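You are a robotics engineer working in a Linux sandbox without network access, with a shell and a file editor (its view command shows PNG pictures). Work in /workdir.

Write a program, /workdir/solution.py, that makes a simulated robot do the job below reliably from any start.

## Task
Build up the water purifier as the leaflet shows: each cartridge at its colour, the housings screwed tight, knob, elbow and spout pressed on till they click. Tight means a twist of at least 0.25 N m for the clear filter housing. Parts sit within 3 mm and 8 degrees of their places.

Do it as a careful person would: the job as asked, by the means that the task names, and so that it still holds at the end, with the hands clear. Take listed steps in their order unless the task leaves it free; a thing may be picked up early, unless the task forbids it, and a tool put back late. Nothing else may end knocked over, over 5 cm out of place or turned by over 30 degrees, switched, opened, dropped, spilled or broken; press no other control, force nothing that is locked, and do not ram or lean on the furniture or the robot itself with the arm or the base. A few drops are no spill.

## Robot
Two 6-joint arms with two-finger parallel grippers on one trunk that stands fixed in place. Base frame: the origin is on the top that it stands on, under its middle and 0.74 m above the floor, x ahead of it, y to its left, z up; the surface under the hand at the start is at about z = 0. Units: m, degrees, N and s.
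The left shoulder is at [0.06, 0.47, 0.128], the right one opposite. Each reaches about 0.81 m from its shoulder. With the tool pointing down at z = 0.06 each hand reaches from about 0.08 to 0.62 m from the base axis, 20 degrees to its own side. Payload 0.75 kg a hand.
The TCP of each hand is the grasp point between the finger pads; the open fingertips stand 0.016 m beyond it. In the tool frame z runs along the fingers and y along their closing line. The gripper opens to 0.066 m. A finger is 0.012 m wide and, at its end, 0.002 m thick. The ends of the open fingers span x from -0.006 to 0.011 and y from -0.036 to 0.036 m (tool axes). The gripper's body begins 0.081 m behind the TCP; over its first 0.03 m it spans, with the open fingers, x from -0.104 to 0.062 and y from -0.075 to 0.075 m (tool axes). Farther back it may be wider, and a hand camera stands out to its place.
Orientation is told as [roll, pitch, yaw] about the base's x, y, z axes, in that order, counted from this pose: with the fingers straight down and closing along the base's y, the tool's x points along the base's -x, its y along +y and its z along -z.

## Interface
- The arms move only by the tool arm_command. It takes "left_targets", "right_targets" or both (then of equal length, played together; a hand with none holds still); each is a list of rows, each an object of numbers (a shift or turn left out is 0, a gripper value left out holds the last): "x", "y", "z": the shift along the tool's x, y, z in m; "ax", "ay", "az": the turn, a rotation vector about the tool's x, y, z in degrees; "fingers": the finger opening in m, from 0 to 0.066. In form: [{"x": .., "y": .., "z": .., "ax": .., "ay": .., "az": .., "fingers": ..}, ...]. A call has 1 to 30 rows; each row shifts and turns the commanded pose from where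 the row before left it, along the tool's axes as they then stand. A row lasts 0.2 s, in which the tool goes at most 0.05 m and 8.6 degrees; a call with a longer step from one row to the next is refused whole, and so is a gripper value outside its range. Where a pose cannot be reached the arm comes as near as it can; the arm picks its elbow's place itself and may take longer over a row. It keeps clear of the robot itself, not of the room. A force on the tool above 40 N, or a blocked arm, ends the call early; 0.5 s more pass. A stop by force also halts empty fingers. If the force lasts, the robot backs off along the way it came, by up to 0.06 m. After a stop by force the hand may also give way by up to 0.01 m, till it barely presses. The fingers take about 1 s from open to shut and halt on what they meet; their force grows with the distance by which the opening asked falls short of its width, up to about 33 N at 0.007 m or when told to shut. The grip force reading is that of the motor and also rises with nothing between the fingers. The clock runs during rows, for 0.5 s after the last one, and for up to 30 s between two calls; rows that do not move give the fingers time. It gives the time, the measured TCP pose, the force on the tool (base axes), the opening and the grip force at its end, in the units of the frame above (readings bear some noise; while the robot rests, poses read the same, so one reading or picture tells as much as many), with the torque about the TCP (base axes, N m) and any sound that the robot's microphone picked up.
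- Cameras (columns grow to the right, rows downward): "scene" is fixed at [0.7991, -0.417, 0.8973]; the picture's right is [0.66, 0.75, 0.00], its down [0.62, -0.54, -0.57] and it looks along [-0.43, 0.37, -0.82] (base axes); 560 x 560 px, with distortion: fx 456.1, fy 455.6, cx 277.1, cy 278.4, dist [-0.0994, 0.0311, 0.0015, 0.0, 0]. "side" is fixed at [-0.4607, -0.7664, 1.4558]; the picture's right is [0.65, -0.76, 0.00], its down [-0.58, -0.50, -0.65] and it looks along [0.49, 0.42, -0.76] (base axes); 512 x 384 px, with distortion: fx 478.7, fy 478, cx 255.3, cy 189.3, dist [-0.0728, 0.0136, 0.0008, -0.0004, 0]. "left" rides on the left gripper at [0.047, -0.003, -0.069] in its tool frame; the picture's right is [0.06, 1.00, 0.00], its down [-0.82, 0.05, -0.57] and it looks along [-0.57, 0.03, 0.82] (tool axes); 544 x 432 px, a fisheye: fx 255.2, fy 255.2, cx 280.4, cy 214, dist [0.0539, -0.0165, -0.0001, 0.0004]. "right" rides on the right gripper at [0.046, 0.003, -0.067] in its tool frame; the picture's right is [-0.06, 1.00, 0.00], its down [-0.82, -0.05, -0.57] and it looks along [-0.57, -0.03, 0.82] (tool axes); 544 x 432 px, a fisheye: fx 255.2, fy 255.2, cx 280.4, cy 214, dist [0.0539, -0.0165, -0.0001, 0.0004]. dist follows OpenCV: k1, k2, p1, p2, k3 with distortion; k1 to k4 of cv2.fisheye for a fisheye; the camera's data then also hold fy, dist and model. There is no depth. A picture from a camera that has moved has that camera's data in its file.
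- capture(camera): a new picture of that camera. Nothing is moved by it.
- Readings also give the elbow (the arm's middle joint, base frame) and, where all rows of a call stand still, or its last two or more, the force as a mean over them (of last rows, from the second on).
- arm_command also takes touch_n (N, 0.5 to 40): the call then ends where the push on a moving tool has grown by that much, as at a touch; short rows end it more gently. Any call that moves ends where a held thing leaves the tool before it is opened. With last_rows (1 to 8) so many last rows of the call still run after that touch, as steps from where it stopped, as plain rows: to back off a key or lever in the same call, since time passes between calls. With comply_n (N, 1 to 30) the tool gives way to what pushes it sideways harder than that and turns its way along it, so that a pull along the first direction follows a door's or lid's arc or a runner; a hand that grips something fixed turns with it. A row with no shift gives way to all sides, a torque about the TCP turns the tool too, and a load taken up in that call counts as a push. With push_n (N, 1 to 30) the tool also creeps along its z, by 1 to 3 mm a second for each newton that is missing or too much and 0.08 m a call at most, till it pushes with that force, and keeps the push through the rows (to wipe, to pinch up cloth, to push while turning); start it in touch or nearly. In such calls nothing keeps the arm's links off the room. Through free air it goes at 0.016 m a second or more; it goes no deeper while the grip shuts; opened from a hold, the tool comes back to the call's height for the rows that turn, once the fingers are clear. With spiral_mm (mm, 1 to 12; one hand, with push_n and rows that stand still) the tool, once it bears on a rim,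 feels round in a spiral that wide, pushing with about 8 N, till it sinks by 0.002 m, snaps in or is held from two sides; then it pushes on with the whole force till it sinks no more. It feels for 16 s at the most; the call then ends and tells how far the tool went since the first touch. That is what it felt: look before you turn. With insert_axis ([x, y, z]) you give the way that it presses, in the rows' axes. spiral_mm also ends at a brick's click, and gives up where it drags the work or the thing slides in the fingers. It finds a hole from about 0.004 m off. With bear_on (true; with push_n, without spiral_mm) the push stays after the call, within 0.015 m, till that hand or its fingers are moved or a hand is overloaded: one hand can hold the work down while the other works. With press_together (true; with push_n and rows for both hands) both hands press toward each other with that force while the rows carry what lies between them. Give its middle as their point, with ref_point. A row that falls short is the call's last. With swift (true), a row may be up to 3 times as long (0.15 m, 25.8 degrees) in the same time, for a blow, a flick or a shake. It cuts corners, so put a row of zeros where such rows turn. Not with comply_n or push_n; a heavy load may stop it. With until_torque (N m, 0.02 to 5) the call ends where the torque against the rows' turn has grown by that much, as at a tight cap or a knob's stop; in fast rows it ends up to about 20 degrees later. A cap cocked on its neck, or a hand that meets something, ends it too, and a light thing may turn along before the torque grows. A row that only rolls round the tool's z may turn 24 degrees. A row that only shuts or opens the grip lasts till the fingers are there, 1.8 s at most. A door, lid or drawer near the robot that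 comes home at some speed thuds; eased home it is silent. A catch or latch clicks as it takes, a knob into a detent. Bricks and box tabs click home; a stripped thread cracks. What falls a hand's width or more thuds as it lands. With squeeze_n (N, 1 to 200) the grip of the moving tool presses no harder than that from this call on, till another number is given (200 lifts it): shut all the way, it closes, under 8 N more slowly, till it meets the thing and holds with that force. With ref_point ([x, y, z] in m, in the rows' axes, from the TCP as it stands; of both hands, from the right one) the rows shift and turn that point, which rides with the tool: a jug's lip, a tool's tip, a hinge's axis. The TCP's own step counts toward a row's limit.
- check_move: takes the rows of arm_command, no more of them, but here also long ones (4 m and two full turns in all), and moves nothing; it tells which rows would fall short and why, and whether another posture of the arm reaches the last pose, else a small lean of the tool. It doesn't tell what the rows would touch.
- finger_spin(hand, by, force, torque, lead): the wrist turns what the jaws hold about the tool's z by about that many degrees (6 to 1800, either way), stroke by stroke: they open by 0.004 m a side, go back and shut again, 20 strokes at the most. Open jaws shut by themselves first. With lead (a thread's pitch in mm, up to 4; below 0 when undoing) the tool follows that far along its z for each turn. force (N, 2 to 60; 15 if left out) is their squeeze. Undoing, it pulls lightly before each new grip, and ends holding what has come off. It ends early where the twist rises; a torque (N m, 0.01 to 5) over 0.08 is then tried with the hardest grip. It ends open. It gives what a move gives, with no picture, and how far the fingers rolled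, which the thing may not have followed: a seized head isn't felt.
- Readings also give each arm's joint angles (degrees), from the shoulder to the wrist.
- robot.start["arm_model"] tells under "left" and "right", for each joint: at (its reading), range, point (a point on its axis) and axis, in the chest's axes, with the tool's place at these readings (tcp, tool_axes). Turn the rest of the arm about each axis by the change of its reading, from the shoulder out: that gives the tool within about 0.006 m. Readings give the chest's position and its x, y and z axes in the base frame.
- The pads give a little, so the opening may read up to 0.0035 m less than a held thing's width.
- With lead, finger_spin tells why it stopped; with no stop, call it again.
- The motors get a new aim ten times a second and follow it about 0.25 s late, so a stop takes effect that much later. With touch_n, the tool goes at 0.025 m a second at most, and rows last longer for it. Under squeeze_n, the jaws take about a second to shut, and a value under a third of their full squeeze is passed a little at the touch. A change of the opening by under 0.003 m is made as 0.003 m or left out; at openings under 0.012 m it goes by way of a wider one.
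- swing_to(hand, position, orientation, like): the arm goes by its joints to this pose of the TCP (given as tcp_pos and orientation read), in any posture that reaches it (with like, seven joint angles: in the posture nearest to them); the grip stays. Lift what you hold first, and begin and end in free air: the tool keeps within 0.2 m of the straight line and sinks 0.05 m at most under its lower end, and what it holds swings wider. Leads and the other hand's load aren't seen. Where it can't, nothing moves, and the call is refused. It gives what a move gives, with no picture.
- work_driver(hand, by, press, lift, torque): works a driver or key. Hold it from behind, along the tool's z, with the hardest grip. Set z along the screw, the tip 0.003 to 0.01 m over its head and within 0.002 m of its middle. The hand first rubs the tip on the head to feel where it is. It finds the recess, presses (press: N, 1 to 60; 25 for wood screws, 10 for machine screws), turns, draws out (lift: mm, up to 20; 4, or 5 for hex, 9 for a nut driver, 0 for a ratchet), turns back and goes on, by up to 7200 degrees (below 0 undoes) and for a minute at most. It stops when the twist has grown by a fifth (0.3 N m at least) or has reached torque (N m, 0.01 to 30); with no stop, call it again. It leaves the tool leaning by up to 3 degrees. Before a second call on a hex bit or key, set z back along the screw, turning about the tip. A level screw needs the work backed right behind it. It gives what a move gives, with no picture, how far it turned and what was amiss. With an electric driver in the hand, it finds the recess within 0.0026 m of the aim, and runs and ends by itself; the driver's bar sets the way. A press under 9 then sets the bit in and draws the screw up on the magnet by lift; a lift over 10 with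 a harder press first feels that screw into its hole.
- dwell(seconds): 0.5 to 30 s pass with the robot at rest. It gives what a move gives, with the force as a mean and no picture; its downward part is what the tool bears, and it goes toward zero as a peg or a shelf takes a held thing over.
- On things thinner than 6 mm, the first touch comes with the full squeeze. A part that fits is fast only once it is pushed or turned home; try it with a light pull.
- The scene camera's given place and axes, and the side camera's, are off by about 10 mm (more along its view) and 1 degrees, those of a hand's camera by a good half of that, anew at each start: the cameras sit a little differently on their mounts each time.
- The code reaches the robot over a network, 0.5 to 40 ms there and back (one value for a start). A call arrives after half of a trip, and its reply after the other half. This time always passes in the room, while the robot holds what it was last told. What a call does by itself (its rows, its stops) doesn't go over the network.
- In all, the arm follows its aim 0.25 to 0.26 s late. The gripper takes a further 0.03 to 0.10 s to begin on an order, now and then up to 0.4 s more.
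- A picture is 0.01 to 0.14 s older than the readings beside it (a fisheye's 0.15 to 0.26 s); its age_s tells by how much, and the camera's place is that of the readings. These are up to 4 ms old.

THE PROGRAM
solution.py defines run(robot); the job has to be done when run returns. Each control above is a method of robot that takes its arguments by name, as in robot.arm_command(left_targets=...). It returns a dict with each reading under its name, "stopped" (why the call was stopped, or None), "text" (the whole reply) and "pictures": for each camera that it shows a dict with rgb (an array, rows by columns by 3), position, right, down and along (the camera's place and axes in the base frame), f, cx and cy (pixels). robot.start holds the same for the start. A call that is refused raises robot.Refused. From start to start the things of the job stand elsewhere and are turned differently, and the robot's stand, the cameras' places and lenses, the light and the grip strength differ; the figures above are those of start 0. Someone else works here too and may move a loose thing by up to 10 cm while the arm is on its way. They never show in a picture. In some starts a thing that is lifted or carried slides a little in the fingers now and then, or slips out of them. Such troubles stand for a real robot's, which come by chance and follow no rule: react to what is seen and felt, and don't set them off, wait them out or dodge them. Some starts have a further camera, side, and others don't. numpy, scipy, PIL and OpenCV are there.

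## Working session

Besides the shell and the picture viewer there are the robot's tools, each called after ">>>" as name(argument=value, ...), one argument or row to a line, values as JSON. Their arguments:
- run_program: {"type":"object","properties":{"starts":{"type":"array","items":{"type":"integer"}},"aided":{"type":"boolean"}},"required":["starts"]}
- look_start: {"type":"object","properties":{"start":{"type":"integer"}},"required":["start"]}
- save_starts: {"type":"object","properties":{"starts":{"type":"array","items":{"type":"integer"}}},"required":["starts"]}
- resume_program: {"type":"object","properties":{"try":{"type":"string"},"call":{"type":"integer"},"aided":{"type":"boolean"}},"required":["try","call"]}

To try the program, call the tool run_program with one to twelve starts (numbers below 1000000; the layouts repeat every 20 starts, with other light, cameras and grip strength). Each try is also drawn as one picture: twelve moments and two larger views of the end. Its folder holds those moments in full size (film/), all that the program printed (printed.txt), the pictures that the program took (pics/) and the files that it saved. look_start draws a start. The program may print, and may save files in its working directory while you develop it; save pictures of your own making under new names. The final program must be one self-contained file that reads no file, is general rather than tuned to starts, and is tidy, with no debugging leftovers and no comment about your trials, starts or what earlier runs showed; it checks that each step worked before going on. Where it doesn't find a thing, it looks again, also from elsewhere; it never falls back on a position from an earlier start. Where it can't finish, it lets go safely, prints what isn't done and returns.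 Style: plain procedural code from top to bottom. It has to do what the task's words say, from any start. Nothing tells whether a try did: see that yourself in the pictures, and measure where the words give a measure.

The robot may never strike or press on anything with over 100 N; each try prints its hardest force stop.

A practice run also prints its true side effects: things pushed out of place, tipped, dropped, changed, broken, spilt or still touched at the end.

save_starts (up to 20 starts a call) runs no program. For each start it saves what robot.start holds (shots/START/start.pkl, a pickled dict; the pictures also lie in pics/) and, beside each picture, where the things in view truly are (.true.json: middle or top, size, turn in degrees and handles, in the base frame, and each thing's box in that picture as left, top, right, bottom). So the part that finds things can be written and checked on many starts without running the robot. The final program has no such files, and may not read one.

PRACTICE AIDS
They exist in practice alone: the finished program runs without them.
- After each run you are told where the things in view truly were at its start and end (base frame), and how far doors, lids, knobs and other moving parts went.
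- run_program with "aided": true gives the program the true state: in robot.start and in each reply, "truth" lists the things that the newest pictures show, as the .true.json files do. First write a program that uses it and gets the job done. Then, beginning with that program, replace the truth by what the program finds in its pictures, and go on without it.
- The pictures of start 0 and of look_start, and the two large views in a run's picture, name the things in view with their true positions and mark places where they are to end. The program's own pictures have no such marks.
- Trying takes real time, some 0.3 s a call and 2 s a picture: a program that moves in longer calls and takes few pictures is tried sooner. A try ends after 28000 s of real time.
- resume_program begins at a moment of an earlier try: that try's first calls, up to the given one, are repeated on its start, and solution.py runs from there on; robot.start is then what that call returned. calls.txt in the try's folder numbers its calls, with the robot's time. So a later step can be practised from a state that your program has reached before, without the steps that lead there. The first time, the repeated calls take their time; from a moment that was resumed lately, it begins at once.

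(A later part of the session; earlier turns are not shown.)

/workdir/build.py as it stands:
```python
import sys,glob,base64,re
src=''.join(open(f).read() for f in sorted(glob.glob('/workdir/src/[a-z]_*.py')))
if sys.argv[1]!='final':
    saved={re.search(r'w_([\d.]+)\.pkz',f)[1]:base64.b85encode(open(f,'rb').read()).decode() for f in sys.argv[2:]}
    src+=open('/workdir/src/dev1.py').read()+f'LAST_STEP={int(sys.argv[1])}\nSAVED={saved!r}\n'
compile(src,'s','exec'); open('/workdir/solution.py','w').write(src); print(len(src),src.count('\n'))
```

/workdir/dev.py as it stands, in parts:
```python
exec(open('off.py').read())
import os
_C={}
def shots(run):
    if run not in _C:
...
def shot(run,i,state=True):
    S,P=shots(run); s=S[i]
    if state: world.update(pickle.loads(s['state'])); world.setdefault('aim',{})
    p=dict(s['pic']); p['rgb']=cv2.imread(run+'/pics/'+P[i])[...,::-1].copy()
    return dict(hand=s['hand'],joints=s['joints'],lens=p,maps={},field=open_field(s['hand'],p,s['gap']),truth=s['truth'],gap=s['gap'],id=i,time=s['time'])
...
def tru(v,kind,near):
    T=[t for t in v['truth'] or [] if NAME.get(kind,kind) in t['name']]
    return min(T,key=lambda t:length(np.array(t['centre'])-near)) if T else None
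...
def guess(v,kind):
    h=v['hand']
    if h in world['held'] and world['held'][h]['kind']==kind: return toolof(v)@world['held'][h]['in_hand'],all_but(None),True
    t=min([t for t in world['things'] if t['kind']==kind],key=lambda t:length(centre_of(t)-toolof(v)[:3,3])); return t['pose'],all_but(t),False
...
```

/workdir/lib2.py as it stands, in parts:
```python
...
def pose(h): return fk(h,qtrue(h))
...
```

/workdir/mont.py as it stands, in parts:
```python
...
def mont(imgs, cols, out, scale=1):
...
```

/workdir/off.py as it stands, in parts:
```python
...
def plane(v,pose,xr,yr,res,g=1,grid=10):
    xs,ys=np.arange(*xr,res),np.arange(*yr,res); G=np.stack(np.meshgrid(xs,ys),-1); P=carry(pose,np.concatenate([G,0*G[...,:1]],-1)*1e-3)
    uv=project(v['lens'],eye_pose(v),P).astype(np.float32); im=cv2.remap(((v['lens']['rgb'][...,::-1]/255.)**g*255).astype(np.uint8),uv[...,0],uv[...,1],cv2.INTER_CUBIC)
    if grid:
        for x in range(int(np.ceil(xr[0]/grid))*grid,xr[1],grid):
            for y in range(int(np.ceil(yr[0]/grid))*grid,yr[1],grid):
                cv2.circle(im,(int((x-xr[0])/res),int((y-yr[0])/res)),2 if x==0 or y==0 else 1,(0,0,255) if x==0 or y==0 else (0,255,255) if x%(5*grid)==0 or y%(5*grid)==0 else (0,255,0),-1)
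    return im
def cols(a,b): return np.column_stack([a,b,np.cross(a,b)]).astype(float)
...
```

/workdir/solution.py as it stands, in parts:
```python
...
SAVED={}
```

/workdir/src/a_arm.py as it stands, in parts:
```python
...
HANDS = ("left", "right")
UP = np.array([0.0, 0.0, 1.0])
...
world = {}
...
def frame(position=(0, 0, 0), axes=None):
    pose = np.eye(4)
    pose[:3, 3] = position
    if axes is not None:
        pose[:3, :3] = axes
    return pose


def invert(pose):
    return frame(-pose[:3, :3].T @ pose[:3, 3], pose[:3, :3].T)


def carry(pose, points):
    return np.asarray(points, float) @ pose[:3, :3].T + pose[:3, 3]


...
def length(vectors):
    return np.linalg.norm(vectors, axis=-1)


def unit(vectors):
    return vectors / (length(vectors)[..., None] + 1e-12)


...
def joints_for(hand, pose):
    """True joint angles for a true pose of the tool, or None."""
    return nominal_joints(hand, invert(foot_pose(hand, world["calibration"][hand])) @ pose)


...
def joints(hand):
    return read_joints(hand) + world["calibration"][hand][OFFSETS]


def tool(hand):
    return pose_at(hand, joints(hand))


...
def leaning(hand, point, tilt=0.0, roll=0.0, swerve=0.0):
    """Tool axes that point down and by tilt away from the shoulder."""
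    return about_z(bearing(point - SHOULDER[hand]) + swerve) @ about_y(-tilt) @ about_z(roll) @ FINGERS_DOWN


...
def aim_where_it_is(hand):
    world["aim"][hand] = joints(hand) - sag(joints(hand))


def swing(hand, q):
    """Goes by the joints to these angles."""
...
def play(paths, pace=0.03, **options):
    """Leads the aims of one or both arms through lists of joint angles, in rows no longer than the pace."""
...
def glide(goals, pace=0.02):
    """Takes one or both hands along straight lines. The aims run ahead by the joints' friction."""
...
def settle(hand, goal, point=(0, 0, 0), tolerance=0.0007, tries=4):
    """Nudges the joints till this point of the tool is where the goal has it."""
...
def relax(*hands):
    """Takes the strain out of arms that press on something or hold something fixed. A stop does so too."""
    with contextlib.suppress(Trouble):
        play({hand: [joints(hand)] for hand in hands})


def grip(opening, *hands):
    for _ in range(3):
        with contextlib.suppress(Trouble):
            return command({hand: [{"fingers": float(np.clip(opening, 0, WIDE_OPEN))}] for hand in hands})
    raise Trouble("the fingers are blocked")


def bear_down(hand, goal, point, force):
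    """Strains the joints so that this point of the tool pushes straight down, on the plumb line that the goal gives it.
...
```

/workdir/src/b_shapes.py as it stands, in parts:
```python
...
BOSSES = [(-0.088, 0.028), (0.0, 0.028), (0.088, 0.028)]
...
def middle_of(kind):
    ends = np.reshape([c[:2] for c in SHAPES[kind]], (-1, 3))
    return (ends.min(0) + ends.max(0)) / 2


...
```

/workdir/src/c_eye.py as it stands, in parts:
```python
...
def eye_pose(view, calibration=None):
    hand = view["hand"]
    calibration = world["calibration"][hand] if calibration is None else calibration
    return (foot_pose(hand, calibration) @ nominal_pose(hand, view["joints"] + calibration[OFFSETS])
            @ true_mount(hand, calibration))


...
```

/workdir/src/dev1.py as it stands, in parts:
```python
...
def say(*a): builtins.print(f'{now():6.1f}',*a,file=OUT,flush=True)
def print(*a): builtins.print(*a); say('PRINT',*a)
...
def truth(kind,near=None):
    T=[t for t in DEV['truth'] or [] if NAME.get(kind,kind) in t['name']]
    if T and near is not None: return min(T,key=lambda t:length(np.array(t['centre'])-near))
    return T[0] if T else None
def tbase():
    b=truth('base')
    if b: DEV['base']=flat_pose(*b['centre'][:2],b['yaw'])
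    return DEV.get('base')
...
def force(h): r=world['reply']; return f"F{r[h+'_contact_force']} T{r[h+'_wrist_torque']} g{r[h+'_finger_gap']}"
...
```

View /workdir/tmp/a.png

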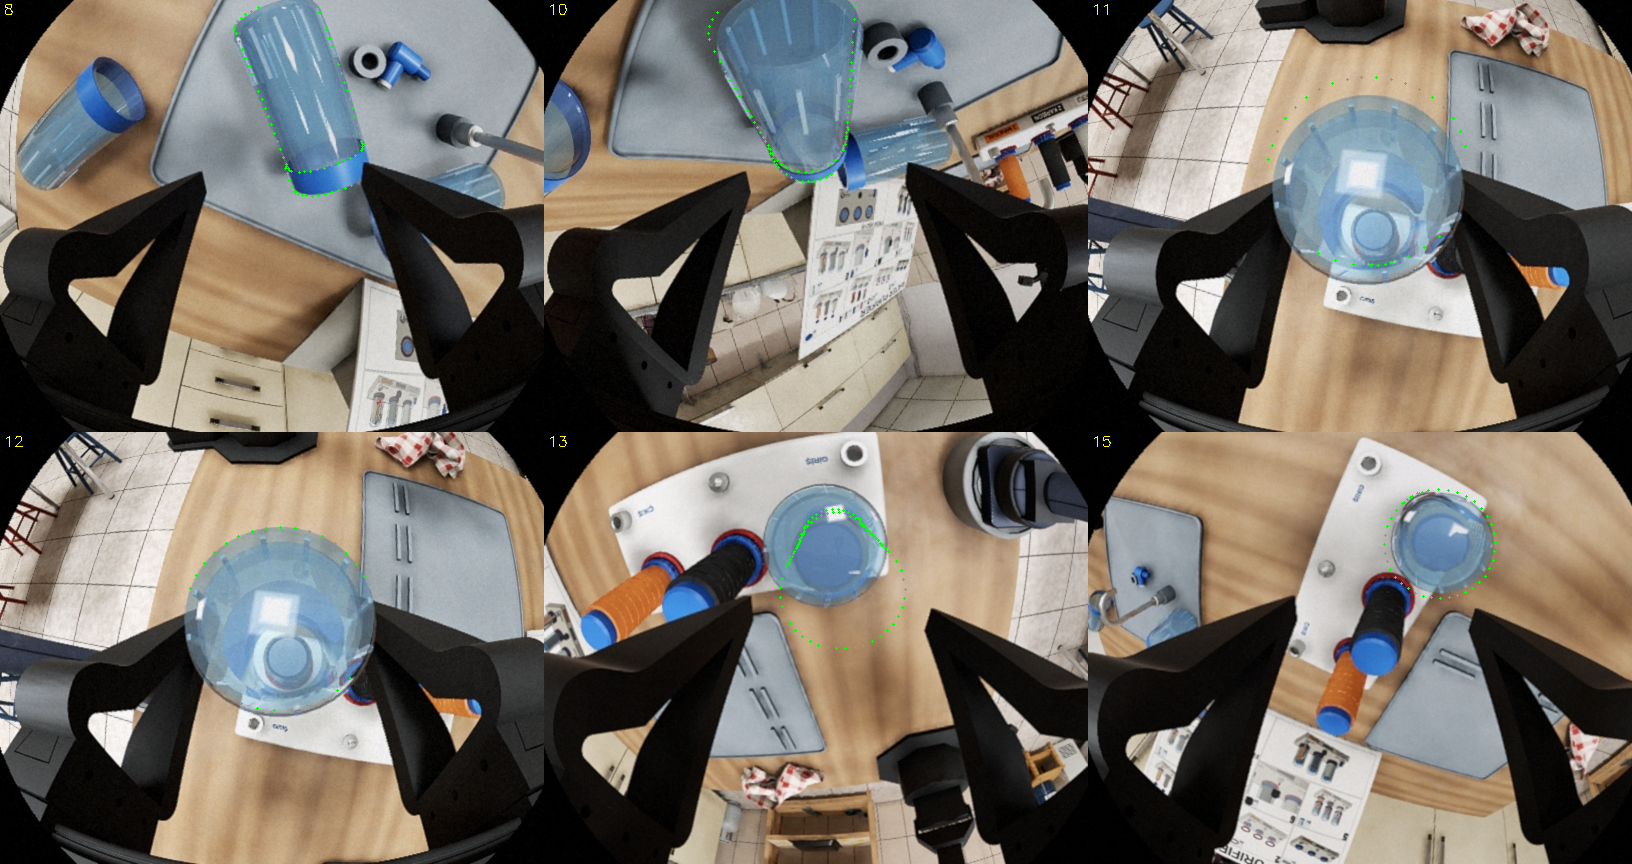

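```bash
cd /workdir && ls runs | tr '\n' ' '; ls *.py | tr '\n' ' '; grep -l -i "until_torque" runs/0[01]*/solution.py runs/020*/solution.py | tr '\n' ' '
```

```text
002_start10 003_start10 004_start10 005_start15 005_start23 005_start3 006_start3 007_start3 008_start3 009_start3 010_start3 011_start3 012_start15 012_start28 012_start3 013_start3 014_start3 015_start3 016_start3 017_start3 018_start15 018_start3 019_start3 020_start43 021_start40 021_start45 021_start46 021_start47 021_start48 021_start49 021_start51 021_start54 021_start55 021_start56 021_start58 021_start59 022_start40 022_start45 022_start48 022_start55 023_start45 024_start45 025_start45 build.py dev.py dfit.py dv.py e1.py e2.py e3.py e4.py e5.py ed.py lib0.py lib1.py lib2.py mont.py off.py solution.py t1.py t10.py t11.py t12.py t13.py t14.py t15.py t2.py t20.py t21.py t21b.py t22.py t23.py t24.py t25.py t3.py t4.py t5.py t6.py t7.py t8.py t9.py runs/017_start3/solution.py 
```

```bash
cd /workdir && tail -75 runs/017_start3/solution.py | cut -c1-200; cat runs/017_start3/printed.txt | cut -c1-190 | tail -50
```

```text
    while True:
        P={h:np.linspace(AIM[h],g,n+1) for h,g in G.items()}
        if all(np.linalg.norm([r['x'],r['y'],r['z']])<.012 and np.linalg.norm([r['ax'],r['ay'],r['az']])<4 for h in P for r in rows_along(h,P[h])): break
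        n+=1
    return play({h:q[1:] for h,q in P.items()})
def shove(side,goal,tilt=15,yaws=None):
    b=T('base'); o=np.r_[b['centre'][:2],0]; y0=b['yaw']; dy=(goal[2]-y0+180)%360-180
    G={}
    for h in HANDS:
        p=onbase(side[h]*.088,.028,.0505); mid=Rz(y0+dy/2)@[side[h]*.088,.028,0]+(o+[*goal[:2],0])/2
        G[h]=(p,ori(azim(h,mid)-dy/2+(yaws or {}).get(h,0),tilt))
    swings({h:(p+[0,0,.09],R) for h,(p,R) in G.items()})
    lines({h:(p+[0,0,.025],R) for h,(p,R) in G.items()})
    lines(G,.01)
    for h in HANDS: settle(h,*G[h],tol=.002,n=2)
    grips(0.)
    P={h:pose(h) for h in HANDS}
    for dz in LIFT:
        jmove({h:ik(h,P[h][0]+[0,0,dz],P[h][1]) for h in HANDS})
        for h in HANDS: show(h,f'lift {dz}','base')
    for i in range(20):
        N={h:pose(h) for h in HANDS}
        a,b=P['left'][0]-P['right'][0],N['left'][0]-N['right'][0]; turned=np.degrees(np.arctan2(np.cross(a,b)[2],a[:2]@b[:2]))
        c=(N['left'][0]+N['right'][0])/2+Rz(turned)@(o-(P['left'][0]+P['right'][0])/2); c[2]=0
        dc=np.r_[goal[:2],0]-c; da=dy-turned; say('est',(c*1000).round(),round(y0+turned,1),tr('base'),*[(AIM[h]-qtrue(h)).round(1)[:3] for h in HANDS],S['last']['stopped'])
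        far=np.linalg.norm(dc)+np.radians(abs(da))*.09
        if far<.006: break
        s=min(1,.045/far); Gq={}
        for h in HANDS:
            p=Rz(da*s)@(N[h][0]-c)+c+dc*s
            Gq[h]=ik(h,p,Rz(turned+da*s)@P[h][1])+AIM[h]-qtrue(h)
        jmove(Gq)
        for h in HANDS: klog(h)
    jmove({h:qtrue(h) for h in HANDS})
    grips(.066)
    lines({h:(pose(h)[0]+[0,0,.09],None) for h in HANDS})
    show('left','up','base')
def park(h):
    p=SH[h]*[1,1,0]+[.25,0,.25]; swing(h,p,down(h,p))

def pick(h,p,R,g=0.,open=.066,up=.07,**kw):
    swing(h,p+[0,0,up],R); sync(h,p+[0,0,up],R); grip(h,open); line(h,p+[0,0,.012],R); line(h,p,R,.006); settle(h,p,R,.001,3); grip(h,g,**kw)
def held(h,name,k=0):
    p,R=pose(h); v=R.T@(C(name,k)-p); say('held',(v*1000).round(1)); return v
def kfit():
    K=np.array(KLOG); say('K',[np.polyfit(np.radians(K[:,j]),-K[:,6+j],1).round(2) for j in range(6)],len(K)); np.save('klog.npy',K)
def rollto(h,q6,rate=23,dz=0.,**kw):
    q=AIM[h].copy(); n=int(abs(q6-q[5])/rate)+1; d=(q6-q[5])/n
    r=S['r'].arm_command(**{h+'_targets':[{'az':float(d)}|({'z':dz/n} if dz else {})]*n},**kw); S['last']=r
    if r['stopped']: AIM[h]=qtrue(h)-sag(qtrue(h))
    else:
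        p,R=fk(h,q); AIM[h]=ik(h,p+R[:,2]*dz,R); AIM[h][5]=q6
    return r
def run(robot):
    init(robot,3)
    for h in HANDS: sync(h)
    h='right'
    for k in (1,0):
        name=('housing',k)
        for i in range(5):
            c=C(*name); p=np.r_[c[:2],c[2]+.057-.010]; R=down(h,p,150)
            if i==0:
                rollto(h,-150); swing(h,p+[0,0,.04],R); sync(h,p+[0,0,.035],R); settle(h,p+[0,0,.035],R,.001,2); line(h,p,R,.008)
            else: rollto(h,-150); sync(h,p,R)
            settle(h,p,R,.001,2); grip(h,0.,squeeze_n=15); show(h,'shut',name)
            line(h,pose(h)[0]-[0,0,.003]); done=False
            for j in range(5):
                r=rollto(h,AIM[h][5]+60,rate=6,dz=.0006,until_torque=.35); show(h,f'q6 {qtrue(h)[5]:.1f}',name)
                if r['stopped']: done=True; break
            if done:
                for j in range(4): rollto(h,AIM[h][5]+1.5); show(h,f'more {AIM[h][5]:.1f} {qtrue(h)[5]:.1f}',name)
            jmove({h:qtrue(h)}); grip(h,.066)
            if done: break
        line(h,pose(h)[0]+[0,0,.05]); cap(h,'done'); show(h,'end',name,'base')
    save()
```

```bash
cd /workdir && ls runs/017_start3 runs/016_start3; for r in 014 015 016; do grep -c "" runs/${r}_start3/*.txt; done; grep -h -i "hous" runs/01[3-6]_start3/out.txt | cut -c1-200 | head -70
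```

```text
runs/016_start3:
calls.txt
film
film.png
log.pkl
out.txt
pics
printed.txt
solution.py

runs/017_start3:
calls.txt
film
film.png
log.pkl
out.txt
pics
printed.txt
solution.py
runs/014_start3/calls.txt:90
runs/014_start3/out.txt:35
runs/014_start3/printed.txt:0
runs/015_start3/calls.txt:241
runs/015_start3/out.txt:72
runs/015_start3/printed.txt:0
runs/016_start3/calls.txt:330
runs/016_start3/out.txt:78
runs/016_start3/printed.txt:0
r shut [ 479.5 -237.    91.3] F [-0.6, 0.2, 5.4] T [0.05, -0.06, -0.01] g 0.0553 32.8 t 284.4  | ('housing', 0) [ 480. -237.   61.] y-90.0 t0 [0.004, 0.118]
r lift [ 480.3 -237.5  258.3] F [-5.8, -4.8, -7.4] T [0.07, -0.23, -0.04] g 0.0553 33.1 t 286.7  | ('housing', 0) [ 480. -237.  228.] y-90.0 t0 [0.171, 0.285]
r over [143.    9.4 139.5] F [-1.1, -1.9, -4.0] T [-0.18, -0.05, 0.0] g 0.0553 32.7 t 297.8  | ('housing', 0) [141.  16. 106.] y-39.0 t0 [0.049, 0.164]
r down 0.044 [143.1   9.3 133.7] F [-1.5, -1.7, 8.8] T [-0.14, 0.05, 0.06] g 0.0554 33.3 t 298.8  | ('housing', 0) [141.  16. 101.] y-39.0 t0 [0.043, 0.158]
r down 0.04 [143.1   9.5 133.6] F [-0.4, -4.7, 14.1] T [-0.41, -0.07, 0.05] g 0.0553 33.1 t 299.7  | ('housing', 0) [141.  16. 101.] y-39.0 t0 [0.043, 0.158]
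r down 0.036 [143.1   9.3 133.5] F [-1.3, -6.8, 16.6] T [-0.39, -0.05, 0.08] g 0.0553 32.6 t 300.9  | ('housing', 0) [141.  16. 101.] y-39.0 t0 [0.043, 0.158]
r down 0.03 [143.    9.7 133.5] F [-2.9, -13.4, 18.5] T [-0.35, -0.16, 0.01] g 0.0553 32.3 t 302.4  | ('housing', 0) [141.  16. 101.] y-39.0 t0 [0.043, 0.158]
r open [143.5  10.3 121.1] F [-0.4, 0.7, 4.0] T [-0.28, -0.01, 0.02] g 0.066 0.0 t 303.4  | ('housing', 0) [141.  16. 101.] y-39.0 t0 [0.044, 0.158]
r left it [139.7 -18.5 200.8] F [1.8, 1.1, -5.8] T [0.27, 0.03, 0.0] g 0.066 0.0 t 304.9  | ('housing', 0) [141.  16. 101.] y-39.0 t0 [0.044, 0.158]
r round [141.4  15.3 144.7] F [0.6, -1.6, -6.2] T [0.24, 0.05, -0.01] g 0.066 0.0 t 312.1  | ('housing', 0) [141.  16. 101.] y-39.0 t0 [0.044, 0.158]
r spin [144.8  14.9 171.7] F [-2.7, -12.1, -6.2] T [0.27, -0.04, 0.04] g 0.066 0.0 t 349.8 {'stopped': 'the force on the tool changed by as much as was asked; the commanded pose is now the measured on
r end [144.6  13.3 223.3] F [-3.3, -17.4, -7.8] T [0.25, -0.02, -0.01] g 0.066 0.0 t 352.4  | ('housing', 0) [141.  15.  99.] y172.0 t0 [0.042, 0.156] | base [230. -10.  29.] y2.0 t0 [0.0, 0.058]
r shut [ 480.1 -324.4   91.6] F [-5.8, -2.0, 0.1] T [-0.03, -0.04, 0.04] g 0.0542 32.7 t 362.6  | ('housing', 1) [ 480. -326.   61.] y-90.0 t0 [0.004, 0.118]
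r lift [ 480.7 -325.3  258.5] F [1.9, -0.4, -7.9] T [0.09, -0.22, -0.01] g 0.0542 32.5 t 365.0  | ('housing', 1) [ 480. -326.  228.] y-89.0 t0 [0.171, 0.285]
r over [230.   12.3 140.5] F [-2.2, -8.3, -5.1] T [0.11, 0.02, -0.02] g 0.0542 33.0 t 374.3  | ('housing', 1) [229.  18. 107.] y-37.0 t0 [0.05, 0.164]
r down 0.044 [230.9  12.9 135.8] F [0.6, 2.2, 3.5] T [-0.27, 0.17, -0.01] g 0.0542 32.7 t 375.5  | ('housing', 1) [230.  18. 103.] y-37.0 t0 [0.045, 0.16]
r down 0.04 [229.4  12.3 134.9] F [-1.0, -0.7, 11.8] T [-0.42, 0.13, 0.07] g 0.054 32.1 t 376.4  | ('housing', 1) [229.  18. 101.] y-36.0 t0 [0.043, 0.158]
r down 0.036 [229.4  12.2 134.9] F [-1.5, -1.8, 14.6] T [-0.45, -0.02, 0.04] g 0.054 32.3 t 377.5  | ('housing', 1) [229.  18. 101.] y-36.0 t0 [0.043, 0.158]
r down 0.03 [229.3  12.6 134.8] F [-4.5, -9.6, 20.1] T [-0.4, -0.01, -0.06] g 0.054 32.5 t 379.1  | ('housing', 1) [229.  19. 101.] y-36.0 t0 [0.043, 0.158]
r open [232.7  12.  122.5] F [1.1, 0.8, 4.4] T [-0.29, 0.15, 0.03] g 0.0659 0.0 t 380.0  | ('housing', 1) [229.  18. 101.] y-36.0 t0 [0.044, 0.158]
r left it [224.  -16.  202.4] F [0.3, 0.8, -7.0] T [0.26, -0.03, -0.02] g 0.066 0.0 t 381.6  | ('housing', 1) [229.  18. 101.] y-36.0 t0 [0.044, 0.158]
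r round [228.9  18.1 145.6] F [0.2, 1.9, -4.0] T [-0.12, 0.02, 0.03] g 0.066 0.0 t 388.4  | ('housing', 1) [229.  18. 101.] y-36.0 t0 [0.044, 0.158]
r spin [232.2  17.8 155. ] F [-2.0, -5.4, -5.2] T [0.23, -0.09, 0.02] g 0.066 0.1 t 429.5 {'stopped': 'the force on the tool changed by as much as was asked; the commanded pose is now the measured one
r end [232.5  17.6 207.7] F [-7.0, -18.7, -9.0] T [0.21, -0.13, -0.04] g 0.066 0.1 t 432.1  | ('housing', 1) [229.  18. 101.] y175.0 t0 [0.044, 0.158] | base [230. -10.  29.] y2.0 t0 [0.0, 0.058]
```

```bash
cd /workdir && python3 - <<'EOF'
s=open('build.py').read()
s=s.replace("compile(src,","import os\nif os.environ.get('EXP'): src+=open('/workdir/src/exp_head.py').read()+open(os.environ['EXP']).read()\ncompile(src,")
open('build.py','w').write(s)
open('src/exp_head.py','w').write('''
def run(robot):
    DEV['truth']=robot.start.get('truth')
    w,colours,step=pickle.loads(zlib.decompress(base64.b85decode(list(SAVED.values())[0]))); world.update(w,robot=robot,reply=robot.start)
    for h in HANDS: aim_where_it_is(h)
    try: experiment()
    except Exception: say(traceback.format_exc())
    finally: pickle.dump(SHOTS,open('shots.pkl','wb'))
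def st(tag,h,kind,near):
    t=truth(kind,near); B=tbase(); say(tag,'tool',carry(invert(world['base']),tool(h)[:3,3])*1e3,f'q6 {joints(h)[5]:.0f}',force(h),'| true',carry(invert(B),t['centre'])*1e3,t['yaw'],t['tilt'],t['foot_top_z'])
''')
EOF
cat > x1.py <<'EOF'
def experiment():
    h='left'; seat=world['base']@frame([*BOSSES[0],0]); c=seat[:3,3]+[-.001,0,0]
    S=lambda tag:st(tag,h,'housing',c+.1*UP)
    R=leaning(h,c,0,100); P=lambda foot,off=0:frame(c+[0,off,foot+.096],R)
    swing(h,joints_for(h,P(.08))); settle(h,P(.075)); glide({h:P(.035)},.008); settle(h,P(.035)); grip(0,h); S('grip')
    for off in (0,.001,.002,.003,.0045,-.002):
        glide({h:P(.054)},.004); settle(h,P(.054)); glide({h:P(.052,off)}); settle(h,P(.052,off),tolerance=.0004); S(f'--- over {off}')
        glide({h:P(.043,off)},.003); S('down')
        bear_down(h,P(.043,off),[0,0,0],7); S('bear 7')
        bear_down(h,P(.043,off),[0,0,0],14); S('bear 14')
        relax(h); grip(.066,h); S('open'); grip(0,h); S('shut'); bear_down(h,P(.043,off),[0,0,0],6)
        play({h:[world['aim'][h]+[0,0,0,0,0,120]]}); S('turned 120')
        a=world['aim'][h].copy(); bear_down(h,frame(P(.043,off)[:3,3],tool(h)[:3,:3]),[0,0,0],-9); S('pull'); play({h:[a]})
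        play({h:[world['aim'][h]-[0,0,0,0,0,170]]}); S('back')
EOF
EXP=x1.py python3 build.py 15 runs/025_start45/w_633.1.pkz; grep " 949.0 s" runs/025_start45/calls.txt
```

```text
964279 2011
762 949.0 s dwell
763 949.0 s capture
```

>>> resume_program(
  try="025_start45",
  call=762,
  aided=true,
)

```text
start 45: the program ran to its end; ended at 1120 s after 115 calls; force stops 0; side effects: purifier housing is still touched; picture: runs/026_start45/film.png
truly, at the start (base frame, m): purifier base middle [0.381, -0.048, 0.029], turned 2.0 degrees; red sealing ring middle [0.31, 0.323, 0.013], turned -90.0 degrees; white filter cartridge middle [0.51, 0.21, 0.047], turned 162.0 degrees; blue cartridge stopper middle [0.559, 0.298, 0.01], turned -157.0 degrees; red sealing ring middle [0.31, 0.235, 0.013], turned -90.0 degrees; black filter cartridge middle [0.48, 0.147, 0.047], turned -90.0 degrees; blue cartridge stopper middle [0.418, 0.22, 0.013], turned 102.0 degrees; red sealing ring middle [0.31, 0.147, 0.013], turned -90.0 degrees; orange filter cartridge middle [0.48, 0.323, 0.047], turned -90.0 degrees; blue cartridge stopper middle [0.472, 0.088, 0.009], turned 159.0 degrees; clear filter housing middle [0.448, -0.286, 0.032], turned -44.0 degrees; clear filter housing middle [0.51, -0.448, 0.032], turned 78.0 degrees; clear filter housing middle [0.522, -0.583, 0.028], turned 143.0 degrees; blue inlet elbow middle [0.377, -0.371, 0.012], turned 1.0 degrees; black flow knob middle [0.303, -0.546, 0.01], turned 126.0 degrees; swan neck spout middle [0.359, -0.305, 0.076], turned -90.0 degrees
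truly, at the end (base frame, m): purifier base middle [0.249, 0.0, 0.029], turned -4.0 degrees; red sealing ring middle [0.338, 0.021, 0.032], turned -48.0 degrees; white filter cartridge middle [0.163, 0.036, 0.087], turned 163.0 degrees; blue cartridge stopper middle [0.251, 0.029, 0.13], turned 127.0 degrees; red sealing ring middle [0.25, 0.028, 0.032], turned -62.0 degrees; black filter cartridge middle [0.251, 0.028, 0.087], turned -79.0 degrees; blue cartridge stopper middle [0.164, 0.035, 0.13], turned 43.0 degrees; red sealing ring middle [0.162, 0.035, 0.032], turned -141.0 degrees; orange filter cartridge middle [0.338, 0.021, 0.087], turned -125.0 degrees; blue cartridge stopper middle [0.338, 0.022, 0.13], turned 149.0 degrees; clear filter housing middle [0.448, -0.286, 0.032], turned -44.0 degrees; clear filter housing middle [0.163, 0.034, 0.101], turned 175.0 degrees; clear filter housing middle [0.522, -0.583, 0.028], turned 143.0 degrees; blue inlet elbow middle [0.377, -0.371, 0.012], turned 1.0 degrees; black flow knob middle [0.303, -0.546, 0.01], turned 126.0 degrees; swan neck spout middle [0.359, -0.305, 0.076], turned -90.0 degrees
```

```bash
cd /workdir && cut -c1-220 runs/026_start45/out.txt
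```

```text
 955.0 grip tool [-88.6  28.1 131.3] q6 -100 F[0.3, -0.4, 6.4] T[0.09, -0.17, -0.02] g0.0554 | true [-88.2  28.9  92. ] 116.0 0 [0.034, 0.149]
 959.3 --- over 0 tool [-88.8  27.7 147.8] q6 -100 F[2.5, -9.9, 2.5] T[0.36, 0.08, -0.04] g0.0554 | true [-88.6  26.4 110. ] 116.0 0 [0.053, 0.167]
 960.4 down tool [-89.   28.4 139.6] q6 -100 F[0.5, -1.7, 9.2] T[0.03, 0.04, 0.0] g0.0554 | true [-88.7  27.4 101. ] 116.0 0 [0.043, 0.158]
 961.3   bear 7 [0.1 0.5 0.6] F[0.0, -2.7, 11.8] T[-0.21, -0.2, 0.0] g0.0554 [0.121, 0.139]
 961.3 bear 7 tool [-89.   28.4 139.6] q6 -100 F[0.0, -2.7, 11.8] T[-0.21, -0.2, 0.0] g0.0554 | true [-88.7  27.4 101. ] 116.0 0 [0.043, 0.158]
 962.4   bear 14 [0.1 0.6 0.5] F[2.8, -6.4, 20.9] T[0.27, 0.12, -0.03] g0.0554 [0.121, 0.139]
 962.4 bear 14 tool [-89.   28.5 139.5] q6 -100 F[2.8, -6.4, 20.9] T[0.27, 0.12, -0.03] g0.0554 | true [-88.7  27.4 100. ] 116.0 0 [0.043, 0.157]
 964.0 open tool [-88.7  28.6 139.6] q6 -100 F[0.6, 0.3, -1.8] T[-0.17, 0.08, -0.02] g0.066 | true [-88.7  27.4 101. ] 116.0 0 [0.044, 0.158]
 965.4 shut tool [-88.6  28.7 139.7] q6 -100 F[1.1, -0.4, 0.4] T[-0.31, 0.12, -0.03] g0.0554 | true [-88.7  27.4 101. ] 116.0 0 [0.044, 0.158]
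 966.7   bear 6 [0.5 0.7 0.6] F[-0.5, 3.3, 7.3] T[-0.45, -0.25, -0.01] g0.0554 [0.121, 0.139]
 971.0 turned 120 tool [-88.6  28.8 138.5] q6 19 F[-1.3, 4.8, 5.6] T[-0.48, -0.27, 0.07] g0.0554 | true [-88.7  27.4 100. ] -3.0 0 [0.043, 0.157]
 973.1   bear -9 [1.  0.5 0.7] F[-1.9, 9.4, -15.6] T[-0.32, 0.03, -0.04] g0.0554 [0.122, 0.14]
 973.1 pull tool [-88.1  28.5 139.7] q6 20 F[-1.9, 9.4, -15.6] T[-0.32, 0.03, -0.04] g0.0554 | true [-87.7  27.5 101. ] -3.0 0 [0.043, 0.158]
 980.0 back tool [-89.   28.9 139.5] q6 -150 F[1.4, -2.9, 12.8] T[-0.09, 0.32, -0.06] g0.0554 | true [-88.7  27.4 101. ] 166.0 0 [0.043, 0.158]
 989.0 --- over 0.001 tool [-88.8  28.9 147.5] q6 -100 F[0.8, -1.3, -3.0] T[0.36, -0.02, -0.03] g0.0554 | true [-88.7  27.4 108. ] 116.0 0 [0.051, 0.166]
 990.1 down tool [-88.7  28.8 139.8] q6 -100 F[1.2, -4.3, 9.4] T[0.6, 0.35, -0.01] g0.0554 | true [-88.7  27.4 101. ] 116.0 0 [0.043, 0.158]
 991.0   bear 7 [ 0.4 -0.2  0.8] F[1.6, -7.7, 14.3] T[0.35, 0.07, -0.01] g0.0554 [0.121, 0.139]
 991.0 bear 7 tool [-88.7  28.8 139.8] q6 -100 F[1.6, -7.7, 14.3] T[0.35, 0.07, -0.01] g0.0554 | true [-88.7  27.4 101. ] 116.0 0 [0.043, 0.158]
 992.1   bear 14 [ 0.5 -0.2  0.7] F[1.8, -9.0, 22.0] T[0.31, 0.15, 0.01] g0.0554 [0.121, 0.139]
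 992.1 bear 14 tool [-88.6  28.8 139.7] q6 -100 F[1.8, -9.0, 22.0] T[0.31, 0.15, 0.01] g0.0554 | true [-88.7  27.4 100. ] 116.0 0 [0.043, 0.158]
 993.7 open tool [-88.4  28.8 139.8] q6 -100 F[-1.2, 0.6, -0.9] T[0.06, 0.12, -0.01] g0.066 | true [-88.7  27.4 101. ] 116.0 0 [0.044, 0.158]
 995.3 shut tool [-88.3  29.1 140. ] q6 -100 F[-1.8, 8.6, 1.2] T[-0.3, -0.19, -0.02] g0.0554 | true [-88.7  27.4 101. ] 116.0 0 [0.044, 0.158]
 996.6   bear 6 [0.8 0.  0.8] F[0.2, -1.0, 8.6] T[-0.37, -0.22, -0.04] g0.0554 [0.121, 0.139]
1000.9 turned 120 tool [-88.7  28.5 138.8] q6 20 F[-0.8, -0.7, 7.8] T[-0.17, -0.27, 0.06] g0.0554 | true [-88.7  27.4 100. ] -4.0 0 [0.043, 0.157]
1003.0   bear -9 [ 0.4 -0.6 -0.1] F[-1.4, 5.1, -17.7] T[-0.29, 0.0, -0.02] g0.0554 [0.121, 0.139]
1003.0 pull tool [-88.7  28.4 138.9] q6 20 F[-1.4, 5.1, -17.7] T[-0.29, 0.0, -0.02] g0.0554 | true [-88.7  27.4 100. ] -4.0 0 [0.043, 0.157]
1009.7 back tool [-88.8  29.3 139.5] q6 -150 F[0.9, -1.0, 9.8] T[-0.38, 0.19, -0.07] g0.0554 | true [-88.7  27.4 101. ] 166.0 0 [0.043, 0.158]
1015.7 --- over 0.002 tool [-89.3  30.  147.5] q6 -100 F[-1.0, 3.9, -6.4] T[-0.32, 0.01, 0.0] g0.0554 | true [-89.8  28.3 108. ] 116.0 0 [0.051, 0.165]
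1016.8 down tool [-88.2  29.3 140.8] q6 -100 F[2.4, -4.6, 8.7] T[0.65, 0.36, 0.01] g0.0554 | true [-87.7  27.5 101. ] 116.0 0 [0.044, 0.158]
1017.9   bear 7 [ 0.9 -0.7  1.7] F[2.3, -8.9, 12.4] T[0.06, -0.1, -0.01] g0.0554 [0.121, 0.139]
1017.9 bear 7 tool [-88.2  29.3 140.7] q6 -100 F[2.3, -8.9, 12.4] T[0.06, -0.1, -0.01] g0.0554 | true [-87.7  27.5 101. ] 116.0 0 [0.043, 0.158]
1019.0   bear 14 [ 1.  -0.7  1.6] F[-0.1, 1.4, 13.9] T[-0.55, -0.15, 0.01] g0.0554 [0.121, 0.139]
1019.0 bear 14 tool [-88.1  29.3 140.6] q6 -100 F[-0.1, 1.4, 13.9] T[-0.55, -0.15, 0.01] g0.0554 | true [-87.7  27.5 100. ] 116.0 0 [0.043, 0.158]
1020.6 open tool [-87.9  29.3 140.7] q6 -100 F[-0.1, -0.6, -0.8] T[-0.07, 0.12, 0.01] g0.066 | true [-87.7  27.5 101. ] 116.0 0 [0.044, 0.158]
1022.0 shut tool [-87.6  30.  141.1] q6 -100 F[-0.5, 3.8, -0.4] T[-0.25, 0.06, 0.02] g0.0554 | true [-87.7  27.5 101. ] 116.0 0 [0.044, 0.158]
1023.3   bear 6 [1.2 0.  1.9] F[0.0, -1.2, 10.4] T[-0.14, -0.17, -0.02] g0.0554 [0.121, 0.139]
1027.7 turned 120 tool [-88.9  28.4 139.9] q6 19 F[-0.4, -0.2, 5.4] T[-0.44, 0.14, 0.05] g0.0554 | true [-87.7  27.5 100. ] -3.0 0 [0.043, 0.157]
1029.8   bear -9 [ 0.2 -1.7  1. ] F[0.5, 0.1, -16.9] T[-0.3, 0.0, 0.01] g0.0554 [0.121, 0.139]
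1029.8 pull tool [-88.8  28.3 140. ] q6 19 F[0.5, 0.1, -16.9] T[-0.3, 0.0, 0.01] g0.0554 | true [-87.7  27.5 100. ] -4.0 0 [0.043, 0.157]
1036.4 back tool [-88.6  30.2 140.7] q6 -149 F[0.9, -0.6, 11.3] T[-0.34, -0.16, -0.1] g0.0554 | true [-87.7  27.5 101. ] 165.0 0 [0.043, 0.158]
1044.8 --- over 0.003 tool [-88.9  31.8 145.7] q6 -100 F[-1.9, 5.1, -0.8] T[-0.31, -0.18, 0.01] g0.0554 | true [-89.   30.4 106. ] 116.0 1 [0.048, 0.163]
1045.9 down tool [-88.2  30.  141.5] q6 -100 F[1.9, -8.9, 10.5] T[0.7, 0.16, 0.01] g0.0554 | true [-87.8  28.5 101. ] 116.0 0 [0.044, 0.158]
1047.0   bear 7 [ 1.  -0.9  2.5] F[2.8, -8.6, 13.7] T[0.42, 0.05, -0.01] g0.0554 [0.121, 0.139]
1047.0 bear 7 tool [-88.2  30.1 141.5] q6 -100 F[2.8, -8.6, 13.7] T[0.42, 0.05, -0.01] g0.0554 | true [-87.8  28.5 101. ] 116.0 0 [0.043, 0.158]
1048.2   bear 14 [ 1.  -0.9  2.4] F[0.7, -1.5, 16.4] T[-0.43, -0.16, -0.03] g0.0554 [0.121, 0.139]
1048.2 bear 14 tool [-88.2  30.1 141.4] q6 -100 F[0.7, -1.5, 16.4] T[-0.43, -0.16, -0.03] g0.0554 | true [-87.8  28.5 100. ] 116.0 0 [0.043, 0.158]
1049.8 open tool [-88.   30.1 141.5] q6 -100 F[1.6, -1.8, -0.1] T[0.07, 0.13, 0.02] g0.066 | true [-87.8  28.5 101. ] 116.0 0 [0.044, 0.158]
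1051.2 shut tool [-87.8  30.2 141.5] q6 -100 F[-1.6, 6.5, 0.4] T[-0.54, -0.29, -0.05] g0.0554 | true [-87.8  28.5 101. ] 116.0 0 [0.044, 0.158]
1052.5   bear 6 [ 1.4 -0.8  2.4] F[3.0, -9.0, 13.9] T[-0.09, -0.06, -0.01] g0.0554 [0.121, 0.139]
1056.9 turned 120 tool [-89.1  28.4 140.3] q6 19 F[0.8, -6.1, 10.0] T[-0.19, 0.16, 0.04] g0.0554 | true [-87.8  28.5 100. ] -4.0 0 [0.042, 0.157]
1059.0   bear -9 [-0.  -2.6  1.4] F[2.6, -11.1, -11.6] T[0.36, 0.08, 0.0] g0.0554 [0.121, 0.139]
1059.0 pull tool [-89.   28.3 140.4] q6 20 F[2.6, -11.1, -11.6] T[0.36, 0.08, 0.0] g0.0554 | true [-87.8  28.5 100. ] -4.0 0 [0.043, 0.157]
1065.6 back tool [-88.2  30.9 141.6] q6 -149 F[-0.8, 3.7, 8.4] T[-0.38, -0.25, -0.1] g0.0554 | true [-87.8  28.5 101. ] 165.0 0 [0.044, 0.158]
1072.5 --- over 0.0045 tool [-89.   31.9 147.6] q6 -100 F[-3.8, 13.7, -4.9] T[-0.32, 0.02, 0.02] g0.0554 | true [-89.   30.4 107. ] 116.0 0 [0.05, 0.164]
1073.5 down tool [-87.9  31.1 141.5] q6 -100 F[2.2, -8.8, 12.9] T[0.61, 0.21, 0.01] g0.0554 | true [-87.7  27.5 101. ] 116.0 0 [0.044, 0.158]
1074.5   bear 7 [ 1.4 -1.4  2.4] F[1.2, -6.7, 13.5] T[0.27, -0.04, -0.05] g0.0554 [0.121, 0.139]
1074.5 bear 7 tool [-87.9  31.2 141.4] q6 -100 F[1.2, -6.7, 13.5] T[0.27, -0.04, -0.05] g0.0554 | true [-87.7  27.5 101. ] 116.0 0 [0.043, 0.158]
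1075.6   bear 14 [ 1.4 -1.4  2.3] F[0.3, -0.4, 14.0] T[-0.53, -0.14, 0.0] g0.0554 [0.121, 0.139]
1075.6 bear 14 tool [-87.9  31.2 141.3] q6 -100 F[0.3, -0.4, 14.0] T[-0.53, -0.14, 0.0] g0.0554 | true [-87.7  27.5 101. ] 116.0 0 [0.043, 0.158]
1077.2 open tool [-87.7  31.4 141.5] q6 -100 F[-0.6, 6.1, -4.1] T[-0.38, 0.04, -0.01] g0.066 | true [-87.8  28.5 101. ] 116.0 0 [0.044, 0.158]
1078.6 shut tool [-87.5  31.6 141.7] q6 -100 F[1.0, -3.9, -0.2] T[0.33, 0.05, -0.02] g0.0554 | true [-87.8  28.5 101. ] 116.0 0 [0.044, 0.158]
1079.9   bear 6 [ 1.4 -1.   2.6] F[0.5, -5.6, 10.8] T[-0.03, -0.14, -0.02] g0.0554 [0.121, 0.139]
1084.2 turned 120 tool [-89.1  29.1 140.3] q6 20 F[2.6, -10.3, 8.9] T[-0.15, 0.21, 0.06] g0.0554 | true [-87.7  27.5 100. ] -4.0 0 [0.043, 0.157]
1086.3   bear -9 [-0.  -3.3  1.4] F[0.7, -4.9, -13.5] T[0.09, -0.02, 0.02] g0.0554 [0.121, 0.139]
1086.3 pull tool [-89.1  29.1 140.4] q6 20 F[0.7, -4.9, -13.5] T[0.09, -0.02, 0.02] g0.0554 | true [-87.7  27.5 100. ] -4.0 0 [0.043, 0.157]
1092.9 back tool [-88.4  31.8 141.4] q6 -149 F[1.5, -6.1, 11.7] T[-0.1, -0.17, -0.11] g0.0554 | true [-87.7  27.5 101. ] 165.0 0 [0.043, 0.158]
1099.7 --- over -0.002 tool [-88.6  25.7 148.1] q6 -100 F[0.3, -1.0, 4.2] T[0.15, -0.1, -0.02] g0.0554 | true [-88.3  22.4 107. ] 115.0 0 [0.05, 0.165]
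1101.0 down tool [-88.7  25.7 141.5] q6 -100 F[0.0, -2.5, 9.4] T[0.54, 0.1, 0.04] g0.0554 | true [-89.3  22.3 101. ] 116.0 0 [0.044, 0.158]
1102.0   bear 7 [-0.  -0.3  2.5] F[0.9, -3.8, 13.4] T[0.14, -0.16, 0.0] g0.0554 [0.121, 0.139]
1102.0 bear 7 tool [-88.8  25.7 141.5] q6 -101 F[0.9, -3.8, 13.4] T[0.14, -0.16, 0.0] g0.0554 | true [-89.3  22.3 101. ] 116.0 0 [0.044, 0.158]
1103.0   bear 14 [-0.1 -0.6  2.3] F[1.5, -8.3, 19.7] T[0.41, 0.04, -0.03] g0.0554 [0.121, 0.139]
1103.0 bear 14 tool [-88.9  25.4 141.3] q6 -100 F[1.5, -8.3, 19.7] T[0.41, 0.04, -0.03] g0.0554 | true [-89.3  22.3 101. ] 116.0 0 [0.044, 0.158]
1104.7 open tool [-88.8  25.9 141.5] q6 -100 F[0.2, 4.2, -3.2] T[-0.13, 0.11, 0.01] g0.066 | true [-87.8  28.5  92. ] 118.0 0 [0.035, 0.149]
1106.1 shut tool [-88.4  25.9 141.6] q6 -100 F[0.9, -1.3, 0.4] T[0.12, 0.16, 0.01] g0.055 | true [-86.6  25.6  93. ] 119.0 3 [0.034, 0.151]
1107.4   bear 6 [-0.   0.6  1.8] F[-2.0, 7.3, 7.5] T[-0.39, -0.21, -0.03] g0.0548 [0.121, 0.139]
1111.7 turned 120 tool [-89.   29.1 139.5] q6 18 F[0.9, -5.8, 13.5] T[0.47, 0.08, 0.24] g0.0541 | true [-87.6  25.5  92. ] 4.0 2 [0.034, 0.151]
1113.8   bear -9 [-0.4 -0.5  8.3] F[-0.3, 2.7, -5.1] T[0.32, 0.03, -0.02] g0.054 [0.121, 0.139]
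1113.8 pull tool [-89.2  25.4 147.3] q6 18 F[-0.3, 2.7, -5.1] T[0.32, 0.03, -0.02] g0.054 | true [-88.2  27.9 102. ] 8.0 1 [0.045, 0.16]
1120.5 back tool [-89.   27.8 145. ] q6 -150 F[-1.0, 3.5, 15.9] T[0.22, 0.33, -0.09] g0.054 | true [-88.2  27.9 101. ] 175.0 1 [0.043, 0.158]
```

```bash
cd /workdir && cat > t26.py <<'EOF'
exec(open('dev.py').read())
run='runs/025_start45'; ims=[]
for i in (8,9,6):
    v=shot(run,i); pose,o,held=guess(v,'housing'); b=tru(v,'base',np.zeros(3)); g=(world['base'][:3,3]-(b['centre'] if b else [.25,0,0]))*[1,1,0]
    t=tru(v,'housing',carry(pose,middle_of('housing'))); c=t['centre']+g
    ax=pose[:3,2]*[1,1,0]; ax=unit(ax); e=eye_pose(v)[:3,3]-c; n=unit(e-ax*(e@ax)); P=frame(c-0.057*ax,cols(ax,np.cross(n,ax)))
    print(t,length(e),ax)
    ims.append(plane(v,P,(-10,125),(-36,36),0.17))
mont(ims,2,'tmp/a.png')
EOF
python3 t26.py
```

```text
{'name': 'clear filter housing', 'centre': [0.431, -0.43, 0.032], 'size': [0.056, 0.056, 0.114], 'yaw': 139.0, 'tilt': 90, 'foot_top_z': [-0.005, 0.069]} 0.1696920780130163 [-0.675 -0.737 -0.   ]
{'name': 'clear filter housing', 'centre': [0.431, -0.43, 0.032], 'size': [0.056, 0.056, 0.114], 'yaw': 139.0, 'tilt': 90, 'foot_top_z': [-0.005, 0.069]} 0.16848095968952093 [-0.675 -0.737 -0.   ]
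{'name': 'clear filter housing', 'centre': [0.431, -0.43, 0.032], 'size': [0.056, 0.056, 0.114], 'yaw': 139.0, 'tilt': 90, 'foot_top_z': [-0.005, 0.069]} 0.18500842345890176 [-0.177 -0.984 -0.   ]
```

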